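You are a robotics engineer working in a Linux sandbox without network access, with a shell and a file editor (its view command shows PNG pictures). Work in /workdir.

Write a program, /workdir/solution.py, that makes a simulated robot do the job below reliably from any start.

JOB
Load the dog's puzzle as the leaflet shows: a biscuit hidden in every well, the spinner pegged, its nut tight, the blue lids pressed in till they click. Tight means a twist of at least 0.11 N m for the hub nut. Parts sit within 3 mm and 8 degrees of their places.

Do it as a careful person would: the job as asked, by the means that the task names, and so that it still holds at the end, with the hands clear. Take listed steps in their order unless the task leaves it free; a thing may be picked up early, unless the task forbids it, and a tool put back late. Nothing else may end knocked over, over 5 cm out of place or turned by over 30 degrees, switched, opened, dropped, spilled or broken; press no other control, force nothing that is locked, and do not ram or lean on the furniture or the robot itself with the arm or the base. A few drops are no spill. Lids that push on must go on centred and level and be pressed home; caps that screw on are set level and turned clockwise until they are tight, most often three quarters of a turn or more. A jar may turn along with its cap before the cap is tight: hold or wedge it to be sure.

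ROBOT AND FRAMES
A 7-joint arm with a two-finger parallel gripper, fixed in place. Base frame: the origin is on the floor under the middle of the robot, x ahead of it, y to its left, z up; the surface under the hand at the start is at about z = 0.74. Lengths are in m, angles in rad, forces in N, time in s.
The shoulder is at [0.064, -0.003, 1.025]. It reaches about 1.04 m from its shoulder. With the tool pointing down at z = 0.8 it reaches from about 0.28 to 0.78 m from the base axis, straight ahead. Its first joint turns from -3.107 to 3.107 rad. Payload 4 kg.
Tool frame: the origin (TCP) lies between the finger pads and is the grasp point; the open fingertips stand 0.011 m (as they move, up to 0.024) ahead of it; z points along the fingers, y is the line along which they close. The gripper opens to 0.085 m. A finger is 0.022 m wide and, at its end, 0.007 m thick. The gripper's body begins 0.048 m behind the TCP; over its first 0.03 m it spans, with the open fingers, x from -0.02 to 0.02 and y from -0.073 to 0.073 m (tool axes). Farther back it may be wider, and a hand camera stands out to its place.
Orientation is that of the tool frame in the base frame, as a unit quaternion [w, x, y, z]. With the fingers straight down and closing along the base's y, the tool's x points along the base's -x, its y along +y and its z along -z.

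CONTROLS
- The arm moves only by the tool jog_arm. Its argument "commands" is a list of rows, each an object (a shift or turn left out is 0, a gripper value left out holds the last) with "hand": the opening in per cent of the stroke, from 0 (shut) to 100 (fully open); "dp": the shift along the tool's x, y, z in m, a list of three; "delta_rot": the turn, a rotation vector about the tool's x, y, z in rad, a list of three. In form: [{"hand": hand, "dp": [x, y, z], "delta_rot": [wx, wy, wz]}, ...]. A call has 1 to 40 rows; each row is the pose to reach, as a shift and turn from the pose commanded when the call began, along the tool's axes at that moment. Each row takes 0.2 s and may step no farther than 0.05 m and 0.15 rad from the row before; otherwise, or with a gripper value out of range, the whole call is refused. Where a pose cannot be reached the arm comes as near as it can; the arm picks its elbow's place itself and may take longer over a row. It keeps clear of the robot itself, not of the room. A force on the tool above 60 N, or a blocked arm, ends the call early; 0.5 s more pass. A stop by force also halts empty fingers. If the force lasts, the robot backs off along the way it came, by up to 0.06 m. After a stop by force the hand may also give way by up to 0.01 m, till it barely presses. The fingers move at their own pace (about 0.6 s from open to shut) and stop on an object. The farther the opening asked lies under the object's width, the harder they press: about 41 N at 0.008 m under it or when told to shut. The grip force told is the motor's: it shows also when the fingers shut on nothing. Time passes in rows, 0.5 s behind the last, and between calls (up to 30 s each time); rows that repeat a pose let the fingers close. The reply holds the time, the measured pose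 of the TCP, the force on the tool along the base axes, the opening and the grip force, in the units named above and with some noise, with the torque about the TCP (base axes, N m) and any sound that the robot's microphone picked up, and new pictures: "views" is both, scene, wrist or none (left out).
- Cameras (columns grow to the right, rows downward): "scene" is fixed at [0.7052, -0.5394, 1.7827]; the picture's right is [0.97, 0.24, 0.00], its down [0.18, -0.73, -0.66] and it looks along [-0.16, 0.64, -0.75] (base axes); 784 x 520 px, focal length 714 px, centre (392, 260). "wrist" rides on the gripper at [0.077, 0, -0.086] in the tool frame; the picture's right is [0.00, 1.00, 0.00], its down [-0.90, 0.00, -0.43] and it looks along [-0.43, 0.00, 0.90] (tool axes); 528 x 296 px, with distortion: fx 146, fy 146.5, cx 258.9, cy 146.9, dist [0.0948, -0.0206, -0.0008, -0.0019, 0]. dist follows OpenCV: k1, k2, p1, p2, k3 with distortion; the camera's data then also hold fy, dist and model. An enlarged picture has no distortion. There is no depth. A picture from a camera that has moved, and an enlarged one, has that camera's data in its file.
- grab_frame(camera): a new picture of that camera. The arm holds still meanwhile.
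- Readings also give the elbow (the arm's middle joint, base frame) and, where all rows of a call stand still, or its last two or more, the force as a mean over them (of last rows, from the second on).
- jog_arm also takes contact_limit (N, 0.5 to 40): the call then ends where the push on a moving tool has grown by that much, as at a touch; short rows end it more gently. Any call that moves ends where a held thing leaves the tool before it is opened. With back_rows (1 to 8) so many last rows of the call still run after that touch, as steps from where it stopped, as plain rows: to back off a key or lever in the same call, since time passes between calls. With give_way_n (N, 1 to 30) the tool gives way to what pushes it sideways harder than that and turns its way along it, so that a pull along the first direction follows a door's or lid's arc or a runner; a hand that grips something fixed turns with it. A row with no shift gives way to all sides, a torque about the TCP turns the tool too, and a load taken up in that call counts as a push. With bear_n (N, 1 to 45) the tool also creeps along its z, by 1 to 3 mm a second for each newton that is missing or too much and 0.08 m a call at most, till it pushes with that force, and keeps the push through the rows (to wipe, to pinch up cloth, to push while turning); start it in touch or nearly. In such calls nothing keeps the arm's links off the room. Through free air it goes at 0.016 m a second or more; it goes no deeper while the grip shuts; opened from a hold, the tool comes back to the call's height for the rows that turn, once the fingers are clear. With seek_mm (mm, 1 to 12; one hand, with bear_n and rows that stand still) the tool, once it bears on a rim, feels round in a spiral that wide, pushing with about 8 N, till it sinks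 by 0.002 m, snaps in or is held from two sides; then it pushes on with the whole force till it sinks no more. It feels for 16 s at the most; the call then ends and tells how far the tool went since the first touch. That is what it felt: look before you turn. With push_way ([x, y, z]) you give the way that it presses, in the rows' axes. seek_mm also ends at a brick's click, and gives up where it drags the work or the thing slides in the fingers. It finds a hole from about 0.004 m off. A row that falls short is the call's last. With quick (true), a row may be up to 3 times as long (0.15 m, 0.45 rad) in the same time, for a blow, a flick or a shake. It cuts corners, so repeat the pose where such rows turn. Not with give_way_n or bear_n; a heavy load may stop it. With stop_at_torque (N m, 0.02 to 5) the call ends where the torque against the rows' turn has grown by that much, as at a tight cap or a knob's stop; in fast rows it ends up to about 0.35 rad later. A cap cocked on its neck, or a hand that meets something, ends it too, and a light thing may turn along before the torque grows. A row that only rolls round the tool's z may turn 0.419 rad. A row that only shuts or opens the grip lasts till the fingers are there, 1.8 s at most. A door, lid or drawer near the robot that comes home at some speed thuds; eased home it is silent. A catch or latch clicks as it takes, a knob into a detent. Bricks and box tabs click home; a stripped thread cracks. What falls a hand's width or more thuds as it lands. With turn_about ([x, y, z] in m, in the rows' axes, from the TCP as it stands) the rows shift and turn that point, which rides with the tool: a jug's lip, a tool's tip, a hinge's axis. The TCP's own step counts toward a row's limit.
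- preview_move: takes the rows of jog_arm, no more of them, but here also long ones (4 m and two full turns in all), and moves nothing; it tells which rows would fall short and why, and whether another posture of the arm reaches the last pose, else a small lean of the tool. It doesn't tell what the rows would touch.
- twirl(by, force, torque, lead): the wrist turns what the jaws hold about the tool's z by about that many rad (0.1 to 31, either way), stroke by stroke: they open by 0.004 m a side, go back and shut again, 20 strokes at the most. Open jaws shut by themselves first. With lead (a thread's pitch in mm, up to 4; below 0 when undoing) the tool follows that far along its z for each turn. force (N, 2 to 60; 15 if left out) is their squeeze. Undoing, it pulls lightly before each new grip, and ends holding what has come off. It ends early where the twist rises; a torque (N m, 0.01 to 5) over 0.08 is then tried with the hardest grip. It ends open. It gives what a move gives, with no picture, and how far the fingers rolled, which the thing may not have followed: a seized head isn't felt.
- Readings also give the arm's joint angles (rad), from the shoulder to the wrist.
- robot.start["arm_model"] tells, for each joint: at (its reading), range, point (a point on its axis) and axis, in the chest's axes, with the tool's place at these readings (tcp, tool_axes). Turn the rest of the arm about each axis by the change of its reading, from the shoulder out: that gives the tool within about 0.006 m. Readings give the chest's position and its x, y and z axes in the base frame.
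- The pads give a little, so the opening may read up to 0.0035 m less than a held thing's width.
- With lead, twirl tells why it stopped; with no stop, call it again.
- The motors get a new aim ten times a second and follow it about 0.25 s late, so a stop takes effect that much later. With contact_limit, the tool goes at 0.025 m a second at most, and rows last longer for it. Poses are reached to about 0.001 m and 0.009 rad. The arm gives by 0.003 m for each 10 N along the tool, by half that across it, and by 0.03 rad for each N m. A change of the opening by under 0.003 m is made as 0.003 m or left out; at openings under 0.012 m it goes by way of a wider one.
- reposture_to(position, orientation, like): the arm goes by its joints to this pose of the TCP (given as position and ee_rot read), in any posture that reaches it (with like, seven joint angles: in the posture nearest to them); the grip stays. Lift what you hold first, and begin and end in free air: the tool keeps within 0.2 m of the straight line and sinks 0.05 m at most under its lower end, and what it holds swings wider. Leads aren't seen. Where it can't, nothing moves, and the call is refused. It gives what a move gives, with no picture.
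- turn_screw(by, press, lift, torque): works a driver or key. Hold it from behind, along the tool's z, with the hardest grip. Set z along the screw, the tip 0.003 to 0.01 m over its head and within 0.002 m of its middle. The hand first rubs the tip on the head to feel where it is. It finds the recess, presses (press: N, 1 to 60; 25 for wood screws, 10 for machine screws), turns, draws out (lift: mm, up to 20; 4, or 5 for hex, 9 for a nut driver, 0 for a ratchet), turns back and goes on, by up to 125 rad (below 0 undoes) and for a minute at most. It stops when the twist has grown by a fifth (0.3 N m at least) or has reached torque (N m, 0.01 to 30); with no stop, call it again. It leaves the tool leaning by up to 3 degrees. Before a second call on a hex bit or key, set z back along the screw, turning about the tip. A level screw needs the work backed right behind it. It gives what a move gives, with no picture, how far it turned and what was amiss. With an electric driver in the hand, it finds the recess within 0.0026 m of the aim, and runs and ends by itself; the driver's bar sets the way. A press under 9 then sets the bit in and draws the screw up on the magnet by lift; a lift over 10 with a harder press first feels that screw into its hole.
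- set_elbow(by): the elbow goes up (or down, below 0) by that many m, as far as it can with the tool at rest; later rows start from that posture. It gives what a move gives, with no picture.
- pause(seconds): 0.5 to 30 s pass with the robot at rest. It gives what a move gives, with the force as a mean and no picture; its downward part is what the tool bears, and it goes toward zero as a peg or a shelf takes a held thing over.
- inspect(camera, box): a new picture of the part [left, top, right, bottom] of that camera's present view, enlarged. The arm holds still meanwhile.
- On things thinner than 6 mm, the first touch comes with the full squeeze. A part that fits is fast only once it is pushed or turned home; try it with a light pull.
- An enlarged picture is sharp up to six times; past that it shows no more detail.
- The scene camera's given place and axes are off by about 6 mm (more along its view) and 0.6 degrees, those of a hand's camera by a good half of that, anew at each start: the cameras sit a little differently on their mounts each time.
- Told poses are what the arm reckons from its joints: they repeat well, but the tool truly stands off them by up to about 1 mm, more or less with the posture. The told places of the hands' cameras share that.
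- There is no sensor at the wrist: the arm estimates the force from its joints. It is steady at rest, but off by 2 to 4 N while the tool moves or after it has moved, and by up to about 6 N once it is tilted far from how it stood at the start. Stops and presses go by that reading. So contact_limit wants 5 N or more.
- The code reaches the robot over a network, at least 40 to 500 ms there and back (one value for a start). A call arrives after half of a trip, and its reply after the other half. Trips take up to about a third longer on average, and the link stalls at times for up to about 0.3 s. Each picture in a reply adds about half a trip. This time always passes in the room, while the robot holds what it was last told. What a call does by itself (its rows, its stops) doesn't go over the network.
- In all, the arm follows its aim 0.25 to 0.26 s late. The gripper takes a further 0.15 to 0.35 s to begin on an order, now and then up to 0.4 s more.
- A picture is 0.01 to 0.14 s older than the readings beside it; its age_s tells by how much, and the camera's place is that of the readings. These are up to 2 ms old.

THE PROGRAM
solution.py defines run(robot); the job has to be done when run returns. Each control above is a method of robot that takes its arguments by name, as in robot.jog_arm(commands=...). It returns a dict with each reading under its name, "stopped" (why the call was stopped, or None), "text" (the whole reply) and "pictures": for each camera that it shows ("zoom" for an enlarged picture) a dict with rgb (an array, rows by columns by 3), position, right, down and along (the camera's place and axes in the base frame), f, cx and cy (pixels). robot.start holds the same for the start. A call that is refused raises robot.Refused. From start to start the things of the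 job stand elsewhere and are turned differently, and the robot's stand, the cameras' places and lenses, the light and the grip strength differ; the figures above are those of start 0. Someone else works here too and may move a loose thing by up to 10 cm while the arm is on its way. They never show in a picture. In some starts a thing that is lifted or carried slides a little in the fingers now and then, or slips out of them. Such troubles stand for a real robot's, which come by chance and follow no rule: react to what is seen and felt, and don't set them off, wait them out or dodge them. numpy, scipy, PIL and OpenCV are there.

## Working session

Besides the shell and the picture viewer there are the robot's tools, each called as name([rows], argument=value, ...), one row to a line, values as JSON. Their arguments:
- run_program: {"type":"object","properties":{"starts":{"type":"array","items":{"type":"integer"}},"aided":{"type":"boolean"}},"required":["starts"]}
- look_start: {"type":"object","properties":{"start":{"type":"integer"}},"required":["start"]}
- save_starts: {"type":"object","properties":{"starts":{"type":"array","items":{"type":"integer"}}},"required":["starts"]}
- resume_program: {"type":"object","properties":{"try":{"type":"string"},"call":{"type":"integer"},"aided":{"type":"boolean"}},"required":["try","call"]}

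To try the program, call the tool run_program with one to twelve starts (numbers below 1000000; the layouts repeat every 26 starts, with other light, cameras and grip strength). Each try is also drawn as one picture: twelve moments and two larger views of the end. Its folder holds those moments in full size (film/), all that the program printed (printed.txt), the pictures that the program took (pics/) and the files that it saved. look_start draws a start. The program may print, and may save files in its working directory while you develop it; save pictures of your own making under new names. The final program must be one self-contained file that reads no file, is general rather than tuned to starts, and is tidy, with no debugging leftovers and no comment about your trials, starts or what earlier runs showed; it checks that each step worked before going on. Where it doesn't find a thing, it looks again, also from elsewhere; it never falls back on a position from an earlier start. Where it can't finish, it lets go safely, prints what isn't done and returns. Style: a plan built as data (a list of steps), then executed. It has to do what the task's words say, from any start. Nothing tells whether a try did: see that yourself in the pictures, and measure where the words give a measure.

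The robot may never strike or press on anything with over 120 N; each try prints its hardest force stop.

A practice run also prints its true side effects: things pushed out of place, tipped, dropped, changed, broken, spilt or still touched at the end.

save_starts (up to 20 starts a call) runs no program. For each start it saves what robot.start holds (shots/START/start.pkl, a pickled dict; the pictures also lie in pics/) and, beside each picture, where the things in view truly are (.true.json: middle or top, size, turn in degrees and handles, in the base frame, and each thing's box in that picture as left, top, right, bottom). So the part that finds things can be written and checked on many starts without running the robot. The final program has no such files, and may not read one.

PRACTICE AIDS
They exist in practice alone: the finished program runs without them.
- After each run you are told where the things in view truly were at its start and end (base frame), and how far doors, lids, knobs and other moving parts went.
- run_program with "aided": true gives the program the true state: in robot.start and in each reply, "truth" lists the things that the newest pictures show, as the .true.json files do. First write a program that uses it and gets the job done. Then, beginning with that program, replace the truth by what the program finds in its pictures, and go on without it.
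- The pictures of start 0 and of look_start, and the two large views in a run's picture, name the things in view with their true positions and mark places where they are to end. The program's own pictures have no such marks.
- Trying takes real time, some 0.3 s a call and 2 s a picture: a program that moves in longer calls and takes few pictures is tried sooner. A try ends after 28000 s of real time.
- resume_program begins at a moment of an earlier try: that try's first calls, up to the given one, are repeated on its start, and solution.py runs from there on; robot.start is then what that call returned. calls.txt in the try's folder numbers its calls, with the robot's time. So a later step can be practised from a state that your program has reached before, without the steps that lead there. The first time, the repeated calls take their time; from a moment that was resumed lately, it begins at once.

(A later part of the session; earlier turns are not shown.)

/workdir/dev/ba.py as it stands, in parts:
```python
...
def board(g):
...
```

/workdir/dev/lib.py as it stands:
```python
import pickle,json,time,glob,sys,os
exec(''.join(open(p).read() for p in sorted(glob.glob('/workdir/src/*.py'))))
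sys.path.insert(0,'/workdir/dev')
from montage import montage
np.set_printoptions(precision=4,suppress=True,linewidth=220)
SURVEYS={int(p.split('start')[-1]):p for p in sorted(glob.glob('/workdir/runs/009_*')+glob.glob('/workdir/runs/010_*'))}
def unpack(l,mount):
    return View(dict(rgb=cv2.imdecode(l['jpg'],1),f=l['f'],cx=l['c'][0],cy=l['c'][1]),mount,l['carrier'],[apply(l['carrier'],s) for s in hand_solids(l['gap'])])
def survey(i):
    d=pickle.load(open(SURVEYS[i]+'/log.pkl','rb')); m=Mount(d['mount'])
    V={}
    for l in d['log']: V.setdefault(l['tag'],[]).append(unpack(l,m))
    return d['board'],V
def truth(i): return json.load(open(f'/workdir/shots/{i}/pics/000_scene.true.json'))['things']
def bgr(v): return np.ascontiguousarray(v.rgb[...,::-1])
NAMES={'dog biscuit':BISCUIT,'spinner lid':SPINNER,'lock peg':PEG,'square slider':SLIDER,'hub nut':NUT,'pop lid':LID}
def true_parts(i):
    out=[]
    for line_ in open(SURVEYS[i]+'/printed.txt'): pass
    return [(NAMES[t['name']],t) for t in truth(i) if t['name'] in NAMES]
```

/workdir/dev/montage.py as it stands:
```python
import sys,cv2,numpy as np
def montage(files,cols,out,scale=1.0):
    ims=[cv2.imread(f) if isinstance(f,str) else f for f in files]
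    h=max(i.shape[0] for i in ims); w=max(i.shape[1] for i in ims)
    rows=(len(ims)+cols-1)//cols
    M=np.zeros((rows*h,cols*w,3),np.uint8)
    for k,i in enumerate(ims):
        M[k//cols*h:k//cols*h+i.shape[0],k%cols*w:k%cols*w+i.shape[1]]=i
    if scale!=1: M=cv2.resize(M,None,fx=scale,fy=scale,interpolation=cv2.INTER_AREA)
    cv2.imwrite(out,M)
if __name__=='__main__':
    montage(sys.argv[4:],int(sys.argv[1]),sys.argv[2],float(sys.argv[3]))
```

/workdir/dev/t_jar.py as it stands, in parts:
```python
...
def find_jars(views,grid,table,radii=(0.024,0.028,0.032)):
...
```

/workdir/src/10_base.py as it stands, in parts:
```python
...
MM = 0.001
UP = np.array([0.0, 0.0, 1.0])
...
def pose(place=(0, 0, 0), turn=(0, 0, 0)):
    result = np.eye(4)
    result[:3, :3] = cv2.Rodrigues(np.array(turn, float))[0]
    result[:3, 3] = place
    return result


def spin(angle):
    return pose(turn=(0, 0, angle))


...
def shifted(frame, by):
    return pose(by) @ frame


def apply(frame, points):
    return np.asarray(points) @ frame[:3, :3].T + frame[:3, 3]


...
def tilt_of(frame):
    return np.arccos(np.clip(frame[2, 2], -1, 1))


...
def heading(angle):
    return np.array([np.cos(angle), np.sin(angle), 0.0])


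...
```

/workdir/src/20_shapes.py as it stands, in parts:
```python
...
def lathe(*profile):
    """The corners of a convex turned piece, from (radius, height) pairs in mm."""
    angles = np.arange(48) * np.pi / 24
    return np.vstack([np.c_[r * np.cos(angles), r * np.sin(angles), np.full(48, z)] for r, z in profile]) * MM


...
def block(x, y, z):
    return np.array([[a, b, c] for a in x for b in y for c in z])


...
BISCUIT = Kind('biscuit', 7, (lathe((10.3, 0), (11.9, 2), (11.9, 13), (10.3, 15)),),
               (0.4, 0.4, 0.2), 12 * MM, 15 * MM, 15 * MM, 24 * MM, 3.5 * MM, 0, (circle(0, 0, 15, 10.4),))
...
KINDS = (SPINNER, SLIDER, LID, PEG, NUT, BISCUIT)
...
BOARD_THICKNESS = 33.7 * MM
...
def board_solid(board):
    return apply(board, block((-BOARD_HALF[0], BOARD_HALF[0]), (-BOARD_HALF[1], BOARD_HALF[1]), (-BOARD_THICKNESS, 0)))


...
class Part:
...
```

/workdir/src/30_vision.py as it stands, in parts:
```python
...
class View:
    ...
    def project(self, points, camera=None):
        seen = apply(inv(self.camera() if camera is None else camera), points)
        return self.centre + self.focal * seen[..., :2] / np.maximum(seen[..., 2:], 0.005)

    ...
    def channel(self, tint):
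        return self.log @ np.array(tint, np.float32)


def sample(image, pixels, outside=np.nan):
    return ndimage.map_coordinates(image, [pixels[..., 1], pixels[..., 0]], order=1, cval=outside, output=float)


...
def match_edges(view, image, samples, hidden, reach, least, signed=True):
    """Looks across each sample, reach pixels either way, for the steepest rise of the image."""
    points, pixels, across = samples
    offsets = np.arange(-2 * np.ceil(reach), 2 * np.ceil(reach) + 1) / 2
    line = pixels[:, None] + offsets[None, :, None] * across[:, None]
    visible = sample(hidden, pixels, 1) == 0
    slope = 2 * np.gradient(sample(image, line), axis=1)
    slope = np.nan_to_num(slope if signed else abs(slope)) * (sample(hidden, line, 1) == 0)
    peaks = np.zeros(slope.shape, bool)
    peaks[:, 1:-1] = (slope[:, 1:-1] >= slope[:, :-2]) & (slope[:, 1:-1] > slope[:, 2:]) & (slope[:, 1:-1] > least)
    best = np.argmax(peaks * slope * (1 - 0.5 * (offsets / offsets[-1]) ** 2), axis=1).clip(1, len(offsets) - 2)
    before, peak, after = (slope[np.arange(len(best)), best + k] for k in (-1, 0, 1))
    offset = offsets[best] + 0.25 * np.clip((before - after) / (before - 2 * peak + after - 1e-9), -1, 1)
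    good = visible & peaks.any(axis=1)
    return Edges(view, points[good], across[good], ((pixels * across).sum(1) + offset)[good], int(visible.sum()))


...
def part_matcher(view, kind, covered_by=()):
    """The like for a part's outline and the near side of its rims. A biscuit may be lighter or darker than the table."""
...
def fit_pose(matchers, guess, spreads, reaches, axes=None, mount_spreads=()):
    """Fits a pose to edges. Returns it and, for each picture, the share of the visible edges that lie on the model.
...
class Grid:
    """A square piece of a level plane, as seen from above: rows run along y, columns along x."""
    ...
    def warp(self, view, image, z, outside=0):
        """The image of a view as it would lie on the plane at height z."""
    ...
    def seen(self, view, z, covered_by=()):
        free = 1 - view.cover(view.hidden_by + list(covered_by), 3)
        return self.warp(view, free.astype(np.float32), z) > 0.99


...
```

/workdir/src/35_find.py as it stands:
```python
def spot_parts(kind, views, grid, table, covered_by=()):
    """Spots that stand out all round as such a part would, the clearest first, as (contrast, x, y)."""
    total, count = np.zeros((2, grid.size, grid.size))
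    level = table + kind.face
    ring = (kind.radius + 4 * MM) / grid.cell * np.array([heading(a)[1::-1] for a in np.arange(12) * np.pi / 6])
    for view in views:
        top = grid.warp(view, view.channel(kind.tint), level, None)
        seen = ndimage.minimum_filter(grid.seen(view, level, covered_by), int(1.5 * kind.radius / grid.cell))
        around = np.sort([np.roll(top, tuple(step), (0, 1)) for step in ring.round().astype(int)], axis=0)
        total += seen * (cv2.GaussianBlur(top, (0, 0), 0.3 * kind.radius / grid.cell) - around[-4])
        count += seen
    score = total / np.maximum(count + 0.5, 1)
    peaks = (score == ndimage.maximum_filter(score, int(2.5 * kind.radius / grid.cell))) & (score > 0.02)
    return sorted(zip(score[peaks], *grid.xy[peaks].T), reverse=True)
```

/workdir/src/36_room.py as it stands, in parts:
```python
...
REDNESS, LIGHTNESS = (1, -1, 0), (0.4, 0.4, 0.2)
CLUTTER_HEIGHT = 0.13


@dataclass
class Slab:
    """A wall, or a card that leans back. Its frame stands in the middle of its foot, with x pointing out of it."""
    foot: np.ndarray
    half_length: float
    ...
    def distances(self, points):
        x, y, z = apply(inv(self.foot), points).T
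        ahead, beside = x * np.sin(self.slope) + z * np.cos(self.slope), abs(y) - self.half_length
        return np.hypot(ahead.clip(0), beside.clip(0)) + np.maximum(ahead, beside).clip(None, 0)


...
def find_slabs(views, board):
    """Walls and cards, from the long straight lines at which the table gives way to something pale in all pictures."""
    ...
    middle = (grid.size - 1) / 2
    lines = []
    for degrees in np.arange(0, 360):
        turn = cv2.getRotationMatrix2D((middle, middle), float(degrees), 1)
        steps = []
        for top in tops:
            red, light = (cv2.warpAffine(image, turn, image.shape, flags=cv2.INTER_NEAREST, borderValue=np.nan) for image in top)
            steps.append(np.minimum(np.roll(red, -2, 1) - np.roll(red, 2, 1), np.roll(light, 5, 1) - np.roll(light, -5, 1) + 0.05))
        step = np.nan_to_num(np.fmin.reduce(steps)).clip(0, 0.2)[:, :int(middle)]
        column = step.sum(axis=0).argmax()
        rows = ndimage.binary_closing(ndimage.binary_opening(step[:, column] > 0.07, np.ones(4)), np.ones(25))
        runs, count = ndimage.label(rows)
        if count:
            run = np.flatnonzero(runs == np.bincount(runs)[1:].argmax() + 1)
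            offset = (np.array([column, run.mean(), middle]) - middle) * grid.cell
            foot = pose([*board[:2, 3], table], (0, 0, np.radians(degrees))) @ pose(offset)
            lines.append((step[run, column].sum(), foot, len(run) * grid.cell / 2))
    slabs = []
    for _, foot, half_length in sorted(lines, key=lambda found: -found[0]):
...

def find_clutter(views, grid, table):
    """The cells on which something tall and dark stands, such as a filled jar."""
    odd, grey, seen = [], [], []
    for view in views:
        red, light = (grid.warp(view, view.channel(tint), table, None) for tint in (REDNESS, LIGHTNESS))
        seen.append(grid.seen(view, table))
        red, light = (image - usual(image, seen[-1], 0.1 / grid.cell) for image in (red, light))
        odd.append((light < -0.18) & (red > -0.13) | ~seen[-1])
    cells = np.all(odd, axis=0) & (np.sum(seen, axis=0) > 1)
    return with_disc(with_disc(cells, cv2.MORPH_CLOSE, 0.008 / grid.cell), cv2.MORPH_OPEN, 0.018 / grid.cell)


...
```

```bash
cd /workdir && python - <<'EOF'
s=open('src/36_room.py').read()
a=s.index('def find_clutter')
s=s[:a]+'''def find_jars(views, board):
    """Open jars as (x, y, radius, top), from their pale rims, which line up in the pictures at the right height."""
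    table = board[2, 3] - BOARD_THICKNESS
    grid = Grid(board[:3, 3], 0.66, 3 * MM)
    distance = np.hypot(*np.mgrid[-15:16, -15:16]) * grid.cell
    on, off = (np.exp(-((abs(distance - 0.024) - away) / 0.003) ** 2) for away in (0, 0.009))
    ring = on / on.sum() - off / off.sum()
    levels = table + np.arange(0.08, 0.15, 0.004)
    scores = []
    for level in levels:
        ridges = [cv2.morphologyEx(grid.warp(view, view.channel((-0.3, 0, 1)), level, None), cv2.MORPH_TOPHAT, np.ones((5, 5)))
                  .clip(0, 0.15) * grid.seen(view, level) for view in views]
        scores.append(np.sort([cv2.filter2D(ridge, -1, ring) for ridge in ridges], axis=0)[-2])
    best, level = np.max(scores, axis=0), levels[np.argmax(scores, axis=0)]
    peaks = (best == ndimage.maximum_filter(best, 31)) & (best > 0.05)
    return [(x, y, 0.036, top + 0.005) for (x, y), top in zip(grid.xy[peaks], level[peaks])]


'''
s=s.replace("CLUTTER_HEIGHT = 0.13\n","")
s=s.replace("""        step = np.nan_to_num(np.fmin.reduce(steps)).clip(0, 0.2)[:, :int(middle)]
""","""        step = np.nan_to_num(np.fmin.reduce(steps)).clip(0, 0.2)[:, :int(middle)]
        step[:, :6] = 0
""")
s=s.replace('''        return np.hypot(ahead.clip(0), beside.clip(0)) + np.maximum(ahead, beside).clip(None, 0)
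''','''        return outside(ahead, beside)

    def solid(self):
        back, top = -0.3 * np.cos(self.slope), 0.3 * np.sin(self.slope)
        return apply(self.foot, [(x, y, z) for x, z in ((0, 0), (back, top)) for y in (-self.half_length, self.half_length)])
''')
s=s.replace('''

@dataclass
class Slab:''','''

def outside(*beyond):
    """The distance from a body, given how far a point lies beyond each of its bounds; below zero inside."""
    return norm(np.clip(beyond, 0, None), axis=0) + np.max(beyond, axis=0).clip(None, 0)


@dataclass
class Slab:''')
open('src/36_room.py','w').write(s)
EOF
cat >> src/35_find.py <<'EOF'
def resting(kind, xy, level, yaw=0.0, tilt=0.0, towards=0.0):
    """The pose of a part that rests on a level with its middle over xy, tipped towards a direction."""
    frame = pose(turn=tilt * heading(towards + np.pi / 2)) @ spin(yaw)
    middle = apply(frame, UP * kind.height / 2)
    lowest = apply(frame, np.vstack(kind.solids))[:, 2].min()
    return shifted(frame, (xy[0] - middle[0], xy[1] - middle[1], level - lowest))


def showing(views, part):
    """Those of the views that show this part free of the hand and the picture's border."""
    corners = block(*[(-0.7, 0.7)] * 2, [0]) * part.kind.radius + part.middle()
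    return [view for view in views if sample(view.cover(view.hidden_by), view.project(corners), 1).max() == 0]


def refit(kind, matchers, guess, slack=3 * MM, sink=1 * MM, tip=0.002):
    """Fits a part that may lie off the guess by about slack sideways, sink in height and tip in its tilt."""
    axes = guess @ pose(UP * kind.height / 2)
    turn = 0.3 if kind.sides else 1e-4
    frame, shares = fit_pose(matchers, guess, (slack, slack, sink, tip, tip, max(turn, tip * np.sin(tilt_of(guess)))),
                             np.r_[np.geomspace(1.3 * slack, 1 * MM, 4), 0.8 * MM], pose(axes[:3, 3]))
    return frame, shares.mean()


def fit_upright(kind, matchers, xy, level):
    yaws = np.arange(0, 2 * np.pi / kind.sides, 0.4) if kind.sides else [0]
    sink = 4 * MM if kind is BISCUIT else 1 * MM
    return max((refit(kind, matchers, resting(kind, xy, level, yaw), 5 * MM, sink) for yaw in yaws), key=lambda fit: fit[1])


EOF
cd dev && cat > t_spot.py <<'EOF'
exec(open('lib.py').read())
for i in SURVEYS:
    b,V=survey(i); table=b[2,3]-BOARD_THICKNESS
    S=find_slabs(V['wide'],b); J=find_jars(V['wide'],b)
    print(i,len(S),len(J))
    grid=Grid(b[:3,3],0.56,0.002)
    cover=[board_solid(b)]+[s.solid() for s in S]+[lathe((r/MM,table/MM),(r/MM,top/MM))+[x,y,0] for x,y,r,top in J]
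    t0=time.time()
    for k in KINDS:
        C=spot_parts(k,V['tile'],grid,table,cover)[:4*k.count+4]
        T=np.array([t['centre'][:2] for kk,t in true_parts(i) if kk is k])
        good,bad=[],[]
        for c,x,y in C:
            vs=showing(V['tile'],Part(k,resting(k,(x,y),table)))
            if not vs: continue
            f,sh=fit_upright(k,[part_matcher(v,k,cover) for v in vs],(x,y),table)
            (good if norm(T-f[:2,3],axis=1).min()<0.012 else bad).append((round(float(sh),2),round(float(c),2),len(vs)))
        print('   ',k.name,f'{len(good)}/{len(T)}',sorted(good)[:3],'vs',sorted(bad)[::-1][:3])
    print(round(time.time()-t0,1))
EOF
python t_spot.py
```

```text
0 2 2
    spinner 1/1 [(0.77, 0.66, 2)] vs [(0.12, 0.12, 1), (0.1, 0.13, 1), (0.1, 0.06, 2)]
    slider 2/2 [(0.66, 0.29, 2), (0.98, 0.35, 3)] vs [(0.37, 0.03, 1), (0.33, 0.14, 2), (0.31, 0.04, 1)]
    blue lid 3/3 [(0.67, 0.72, 1), (0.76, 0.8, 2), (1.0, 0.68, 1)] vs [(0.46, 0.28, 2), (0.35, 0.24, 1), (0.25, 0.08, 1)]
    peg 1/1 [(1.0, 0.25, 3)] vs [(0.38, 0.15, 2), (0.29, 0.3, 1), (0.26, 0.25, 1)]
    nut 1/1 [(0.97, 0.65, 3)] vs [(0.62, 0.34, 1), (0.5, 0.46, 1), (0.48, 0.39, 3)]
    biscuit 6/7 [(0.5, 0.34, 3), (0.74, 0.08, 4), (0.75, 0.06, 2)] vs [(0.52, 0.3, 1), (0.48, 0.07, 4), (0.46, 0.09, 1)]
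6.1
19 2 1
    spinner 1/1 [(0.67, 0.59, 1)] vs [(0.07, 0.25, 1), (0.07, 0.1, 3), (0.06, 0.11, 2)]
    slider 2/2 [(0.75, 0.26, 3), (0.98, 0.33, 2)] vs [(0.3, 0.08, 2), (0.26, 0.14, 2), (0.26, 0.07, 1)]
    blue lid 3/3 [(0.79, 0.59, 3), (0.94, 0.78, 1), (1.0, 0.68, 2)] vs [(0.42, 0.24, 1), (0.39, 0.3, 2), (0.34, 0.09, 1)]
    peg 1/1 [(0.97, 0.34, 2)] vs [(0.33, 0.23, 1), (0.31, 0.19, 1), (0.2, 0.26, 1)]
    nut 0/1 [] vs [(0.48, 0.42, 3), (0.42, 0.32, 1), (0.4, 0.66, 2)]
    biscuit 6/7 [(0.54, 0.26, 3), (0.54, 0.27, 3), (0.68, 0.16, 2)] vs [(0.54, 0.18, 2), (0.5, 0.18, 2), (0.45, 0.21, 1)]
5.9
10 2 1
    spinner 0/1 [] vs [(0.14, 0.08, 1), (0.12, 0.6, 2), (0.11, 0.12, 2)]
    slider 2/2 [(0.69, 0.25, 2), (0.85, 0.33, 2)] vs [(0.33, 0.05, 1), (0.28, 0.14, 2), (0.26, 0.06, 3)]
    blue lid 3/3 [(0.74, 0.71, 3), (0.85, 0.81, 4), (0.92, 0.8, 3)] vs [(0.45, 0.25, 1), (0.41, 0.27, 2), (0.25, 0.08, 1)]
    peg 1/1 [(0.24, 0.46, 3)] vs [(0.25, 0.27, 1), (0.21, 0.3, 1), (0.2, 0.29, 1)]
    nut 1/1 [(0.78, 0.6, 3)] vs [(0.4, 0.41, 3), (0.39, 0.43, 4), (0.38, 0.46, 4)]
    biscuit 7/7 [(0.52, 0.19, 4), (0.64, 0.25, 1), (0.67, 0.13, 2)] vs [(0.42, 0.24, 1), (0.41, 0.16, 2), (0.38, 0.17, 2)]
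6.0
11 2 1
    spinner 1/1 [(0.8, 0.68, 3)] vs [(0.2, 0.08, 1), (0.1, 0.12, 1), (0.1, 0.04, 1)]
    slider 2/2 [(0.88, 0.33, 2), (0.9, 0.37, 3)] vs [(0.34, 0.04, 1), (0.3, 0.14, 2), (0.27, 0.05, 1)]
    blue lid 3/3 [(0.67, 0.85, 3), (0.78, 0.71, 1), (0.85, 0.73, 4)] vs [(0.49, 0.22, 2), (0.45, 0.29, 2), (0.32, 0.31, 3)]
    peg 1/1 [(0.35, 0.33, 3)] vs [(0.35, 0.31, 1), (0.3, 0.33, 2), (0.26, 0.22, 1)]
    nut 1/1 [(0.94, 0.62, 3)] vs [(0.6, 0.36, 1), (0.48, 0.58, 3), (0.46, 0.4, 4)]
    biscuit 6/7 [(0.55, 0.16, 2), (0.58, 0.24, 2), (0.62, 0.17, 2)] vs [(0.55, 0.07, 1), (0.49, 0.06, 1), (0.48, 0.07, 1)]
6.1
21 2 2
    spinner 1/1 [(0.72, 0.43, 1)] vs [(0.18, 0.09, 1), (0.16, 0.05, 1), (0.13, 0.07, 1)]
    slider 2/2 [(0.69, 0.31, 2), (0.93, 0.13, 1)] vs [(0.35, 0.07, 1), (0.32, 0.05, 2), (0.31, 0.15, 2)]
    blue lid 3/3 [(0.67, 0.84, 3), (0.9, 0.85, 2), (0.97, 0.62, 2)] vs [(0.43, 0.24, 1), (0.36, 0.16, 1), (0.32, 0.05, 1)]
    peg 0/1 [] vs [(0.31, 0.36, 1), (0.3, 0.16, 2), (0.24, 0.37, 1)]
    nut 1/1 [(0.68, 0.59, 3)] vs [(0.51, 0.48, 3), (0.46, 0.61, 2), (0.41, 0.38, 2)]
    biscuit 6/7 [(0.54, 0.28, 3), (0.68, 0.2, 3), (0.68, 0.35, 2)] vs [(0.51, 0.23, 1), (0.49, 0.26, 1), (0.49, 0.21, 2)]
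6.1
23 2 2
    spinner 1/1 [(0.78, 0.48, 2)] vs [(0.18, 0.15, 2), (0.13, 0.09, 1), (0.09, 0.13, 3)]
    slider 2/2 [(0.82, 0.25, 3), (0.87, 0.21, 2)] vs [(0.38, 0.15, 2), (0.37, 0.04, 1), (0.32, 0.08, 1)]
    blue lid 3/3 [(0.64, 0.89, 2), (1.0, 0.6, 2), (1.0, 0.62, 1)] vs [(0.48, 0.21, 1), (0.4, 0.18, 1), (0.36, 0.19, 1)]
    peg 1/1 [(0.3, 0.29, 3)] vs [(0.35, 0.29, 1), (0.28, 0.34, 1), (0.27, 0.15, 2)]
    nut 0/1 [] vs [(0.5, 0.3, 1), (0.46, 0.51, 2), (0.35, 0.43, 2)]
    biscuit 7/7 [(0.6, 0.15, 3), (0.68, 0.4, 4), (0.69, 0.07, 3)] vs [(0.51, 0.24, 1), (0.46, 0.09, 1), (0.44, 0.13, 1)]
6.3
25 3 2
    spinner 1/1 [(0.76, 0.63, 2)] vs [(0.11, 0.07, 1), (0.1, 0.14, 3), (0.09, 0.23, 2)]
    slider 2/2 [(0.77, 0.23, 2), (0.79, 0.23, 2)] vs [(0.44, 0.04, 1), (0.32, 0.07, 1), (0.28, 0.09, 2)]
    blue lid 3/3 [(0.62, 0.77, 2), (1.0, 0.64, 2), (1.0, 0.7, 1)] vs [(0.41, 0.31, 2), (0.4, 0.26, 1), (0.31, 0.46, 3)]
    peg 1/1 [(1.0, 0.21, 1)] vs [(0.39, 0.27, 2), (0.32, 0.15, 2), (0.27, 0.15, 1)]
    nut 1/1 [(0.87, 0.52, 4)] vs [(0.58, 0.31, 3), (0.41, 0.67, 2), (0.4, 0.51, 4)]
    biscuit 7/7 [(0.59, 0.26, 2), (0.6, 0.35, 3), (0.64, 0.4, 3)] vs [(0.49, 0.15, 1), (0.43, 0.14, 2), (0.41, 0.16, 1)]
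6.5
4 2 1
    spinner 1/1 [(0.72, 0.72, 3)] vs [(0.11, 0.11, 1), (0.09, 0.09, 2), (0.08, 0.28, 1)]
    slider 2/2 [(0.88, 0.27, 3), (0.93, 0.35, 3)] vs [(0.3, 0.03, 1), (0.26, 0.06, 1), (0.25, 0.11, 1)]
    blue lid 3/3 [(0.88, 0.65, 3), (0.92, 0.75, 2), (0.98, 0.82, 3)] vs [(0.41, 0.3, 2), (0.39, 0.23, 1), (0.21, 0.05, 2)]
    peg 1/1 [(0.25, 0.34, 3)] vs [(0.34, 0.22, 1), (0.33, 0.2, 2), (0.21, 0.25, 1)]
    nut 1/1 [(0.83, 0.66, 3)] vs [(0.48, 0.34, 2), (0.45, 0.29, 3), (0.42, 0.35, 3)]
    biscuit 6/7 [(0.63, 0.13, 2), (0.65, 0.24, 2), (0.77, 0.12, 2)] vs [(0.52, 0.13, 1), (0.5, 0.17, 3), (0.47, 0.07, 3)]
6.1
5 2 2
    spinner 1/1 [(0.7, 0.67, 2)] vs [(0.13, 0.18, 1), (0.08, 0.13, 2), (0.08, 0.08, 1)]
    slider 2/2 [(0.95, 0.35, 2), (0.97, 0.37, 3)] vs [(0.4, 0.04, 1), (0.27, 0.06, 1), (0.25, 0.03, 2)]
    blue lid 3/3 [(0.72, 0.64, 1), (1.0, 0.51, 1), (1.0, 0.67, 2)] vs [(0.43, 0.25, 2), (0.43, 0.24, 1), (0.27, 0.37, 2)]
    peg 1/1 [(1.0, 0.26, 2)] vs [(0.3, 0.2, 1), (0.26, 0.32, 2), (0.26, 0.29, 1)]
    nut 1/1 [(0.79, 0.82, 2)] vs [(0.46, 0.35, 3), (0.45, 0.34, 1), (0.43, 0.27, 1)]
    biscuit 7/7 [(0.69, 0.3, 1), (0.73, 0.12, 3), (0.75, 0.21, 4)] vs [(0.45, 0.2, 2), (0.44, 0.23, 3), (0.44, 0.12, 3)]
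5.5
7 3 2
    spinner 0/1 [] vs [(0.21, 0.1, 1), (0.14, 0.55, 2), (0.09, 0.09, 1)]
    slider 2/2 [(0.88, 0.24, 2), (1.0, 0.18, 1)] vs [(0.39, 0.03, 1), (0.35, 0.04, 1), (0.29, 0.03, 3)]
    blue lid 3/3 [(0.54, 0.93, 3), (0.76, 0.66, 2), (0.91, 0.66, 2)] vs [(0.47, 0.22, 2), (0.42, 0.22, 1), (0.32, 0.24, 2)]
    peg 1/1 [(0.23, 0.26, 1)] vs [(0.41, 0.19, 1), (0.36, 0.23, 2), (0.34, 0.24, 3)]
    nut 1/1 [(0.86, 0.45, 2)] vs [(0.51, 0.51, 3), (0.5, 0.45, 1), (0.48, 0.32, 2)]
    biscuit 7/7 [(0.49, 0.37, 4), (0.55, 0.22, 3), (0.58, 0.26, 4)] vs [(0.49, 0.12, 1), (0.49, 0.07, 3), (0.45, 0.14, 1)]
6.1
8 2 2
    spinner 1/1 [(0.81, 0.63, 2)] vs [(0.09, 0.12, 2), (0.08, 0.29, 2), (0.08, 0.1, 3)]
    slider 2/2 [(0.85, 0.29, 2), (1.0, 0.31, 1)] vs [(0.28, 0.15, 2), (0.25, 0.07, 1), (0.24, 0.06, 1)]
    blue lid 3/3 [(0.79, 0.77, 2), (0.96, 0.66, 2), (1.0, 0.56, 1)] vs [(0.48, 0.24, 1), (0.44, 0.29, 2), (0.31, 0.31, 2)]
    peg 0/1 [] vs [(0.34, 0.16, 2), (0.3, 0.26, 1), (0.28, 0.55, 2)]
    nut 1/1 [(0.78, 0.72, 2)] vs [(0.45, 0.3, 1), (0.44, 0.64, 2), (0.41, 0.34, 2)]
    biscuit 7/7 [(0.49, 0.32, 3), (0.62, 0.1, 3), (0.62, 0.22, 1)] vs [(0.48, 0.22, 1), (0.48, 0.11, 2), (0.44, 0.17, 2)]
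6.0
```

```bash
cd /workdir && python - <<'EOF'
s=open('src/30_vision.py').read()
old=s[s.index("    slope = 2 * np.gradient(sample(image, line), axis=1)"):s.index("    best = np.argmax(peaks")]
new='''    left, right = (sample(image, line + side * across[:, None, ::-1] * (1, -1)) for side in (-1, 1))
    slope = np.gradient(left + right, axis=1)
    slope = np.nan_to_num(slope if signed else abs(slope)) * (sample(hidden, line, 1) == 0)
    peaks = slope > least + 0.75 * abs(left - right)
    peaks[:, 1:-1] &= (slope[:, 1:-1] >= slope[:, :-2]) & (slope[:, 1:-1] > slope[:, 2:])
    peaks[:, [0, -1]] = False
'''
s=s.replace(old,new)
open('src/30_vision.py','w').write(s)
s=open('src/35_find.py').read()
s=s.replace('''    for view in views:
        top = grid.warp''','''    disc = cv2.getStructuringElement(cv2.MORPH_ELLIPSE, (2 * int(0.9 * kind.radius / grid.cell) + 1,) * 2)
    for view in views:
        top = grid.warp''')
s=s.replace("(cv2.GaussianBlur(top, (0, 0), 0.3 * kind.radius / grid.cell) - around[-4])","(cv2.filter2D(top, -1, disc / disc.sum()) - around[-6:-2].mean(axis=0))")
s=s.replace("int(1.5 * kind.radius / grid.cell))\n        around","int(min(1.5 * kind.radius, 0.03) / grid.cell))\n        around")
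open('src/35_find.py','w').write(s)
EOF
cd dev && cat > t_spot.py <<'EOF'
exec(open('lib.py').read())
R={k:([],[],[]) for k in KINDS}
for i in SURVEYS:
    b,V=survey(i); table=b[2,3]-BOARD_THICKNESS
    S=find_slabs(V['wide'],b); J=find_jars(V['wide'],b)
    grid=Grid(b[:3,3],0.56,0.002)
    cover=[board_solid(b)]+[s.solid() for s in S]+[lathe((r/MM,table/MM),(r/MM,top/MM))+[x,y,0] for x,y,r,top in J]
    for k in KINDS:
        C=spot_parts(k,V['tile'],grid,table,cover)[:(60 if k is BISCUIT else 10)]
        T=np.array([t['centre'][:2] for kk,t in true_parts(i) if kk is k]); left=set(range(len(T)))
        for rank,(c,x,y) in enumerate(C):
            vs=showing(V['tile'],Part(k,resting(k,(x,y),table)))
            if not vs: continue
            f,sh=fit_upright(k,[part_matcher(v,k,cover) for v in vs],(x,y),table)
            d=norm(T-f[:2,3],axis=1)
            if d.min()<0.012: left.discard(d.argmin())
            R[k][0 if d.min()<0.012 else 1].append((round(float(sh),2),round(float(c),2),len(vs),i,rank))
        for j in left: R[k][2].append((i,len(showing(V['tile'],Part(k,resting(k,T[j],table))))))
for k,(g,b,m) in R.items(): print(k.name,'\n  good',sorted(g)[:8],max(x[4] for x in g),'\n  bad',sorted(b)[::-1][:8],'\n  missed',m)
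EOF
python t_spot.py
```

```text
spinner 
  good [(0.67, 0.63, 1, 19, 0), (0.7, 0.38, 1, 21, 0), (0.7, 0.63, 2, 5, 0), (0.71, 0.69, 3, 4, 0), (0.73, 0.54, 1, 10, 0), (0.75, 0.58, 2, 25, 0), (0.77, 0.59, 2, 0, 0), (0.79, 0.44, 2, 8, 0)] 0 
  bad [(0.22, 0.03, 1, 23, 6), (0.16, 0.14, 2, 8, 1), (0.16, 0.05, 1, 25, 5), (0.16, 0.05, 1, 8, 2), (0.15, 0.15, 1, 0, 1), (0.15, 0.05, 2, 4, 5), (0.15, 0.05, 1, 4, 3), (0.14, 0.14, 1, 10, 1)] 
  missed []
slider 
  good [(0.65, 0.23, 2, 0, 1), (0.69, 0.22, 2, 21, 0), (0.71, 0.11, 2, 21, 1), (0.72, 0.14, 2, 25, 1), (0.72, 0.2, 2, 10, 1), (0.74, 0.21, 3, 19, 1), (0.75, 0.23, 2, 10, 0), (0.78, 0.18, 2, 25, 0)] 1 
  bad [(0.32, 0.03, 1, 7, 8), (0.31, 0.03, 2, 11, 8), (0.3, 0.04, 1, 4, 4), (0.27, 0.05, 1, 25, 6), (0.27, 0.04, 1, 4, 6), (0.26, 0.11, 1, 21, 2), (0.26, 0.07, 1, 25, 5), (0.26, 0.06, 1, 23, 5)] 
  missed []
blue lid 
  good [(0.54, 0.91, 3, 7, 0), (0.62, 0.72, 2, 25, 0), (0.62, 0.85, 2, 23, 0), (0.64, 0.69, 2, 10, 2), (0.65, 0.67, 1, 0, 1), (0.66, 0.8, 3, 11, 0), (0.67, 0.81, 3, 21, 1), (0.72, 0.62, 1, 5, 1)] 2 
  bad [(0.48, 0.25, 1, 23, 3), (0.46, 0.27, 1, 8, 4), (0.45, 0.32, 2, 0, 3), (0.45, 0.27, 2, 7, 3), (0.43, 0.3, 2, 10, 3), (0.42, 0.32, 2, 8, 3), (0.41, 0.32, 2, 11, 3), (0.4, 0.22, 1, 23, 6)] 
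  missed []
peg 
  good [(0.08, 0.25, 2, 8, 2), (0.15, 0.17, 1, 7, 6), (0.16, 0.27, 3, 4, 1), (0.16, 0.32, 2, 5, 0), (0.19, 0.25, 3, 23, 2), (0.22, 0.4, 3, 10, 1), (0.25, 0.28, 3, 11, 1), (0.47, 0.37, 2, 21, 0)] 6 
  bad [(0.67, 0.08, 1, 8, 9), (0.49, 0.13, 1, 5, 8), (0.38, 0.12, 2, 21, 6), (0.37, 0.12, 2, 23, 7), (0.36, 0.13, 1, 19, 8), (0.35, 0.11, 1, 25, 8), (0.32, 0.16, 1, 4, 6), (0.29, 0.2, 1, 7, 3)] 
  missed []
nut 
  good [(0.68, 0.56, 3, 21, 1), (0.7, 0.59, 3, 19, 1), (0.74, 0.57, 3, 10, 1), (0.78, 0.67, 2, 8, 1), (0.8, 0.75, 2, 5, 1), (0.81, 0.62, 2, 4, 1), (0.82, 0.58, 2, 23, 1), (0.86, 0.43, 2, 7, 2)] 2 
  bad [(0.55, 0.32, 1, 0, 5), (0.5, 0.23, 1, 5, 6), (0.45, 0.29, 2, 23, 7), (0.45, 0.29, 2, 21, 7), (0.44, 0.38, 3, 5, 3), (0.44, 0.31, 2, 7, 5), (0.43, 0.12, 1, 11, 9), (0.42, 0.34, 2, 21, 5)] 
  missed []
biscuit 
  good [(0.44, 0.19, 2, 11, 2), (0.45, 0.1, 4, 10, 13), (0.47, 0.36, 4, 7, 0), (0.52, 0.25, 3, 19, 0), (0.52, 0.3, 3, 8, 0), (0.54, 0.15, 2, 11, 3), (0.55, 0.14, 3, 11, 4), (0.56, 0.17, 3, 7, 5)] 52 
  bad [(0.52, 0.07, 2, 8, 22), (0.39, 0.07, 1, 0, 18), (0.38, 0.12, 3, 11, 8), (0.36, 0.14, 1, 11, 5), (0.36, 0.05, 1, 21, 21), (0.35, 0.13, 2, 19, 11), (0.35, 0.13, 1, 7, 8), (0.35, 0.09, 1, 8, 15)] 
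  missed [(0, 0), (0, 2), (19, 4), (11, 0), (4, 0)]
```

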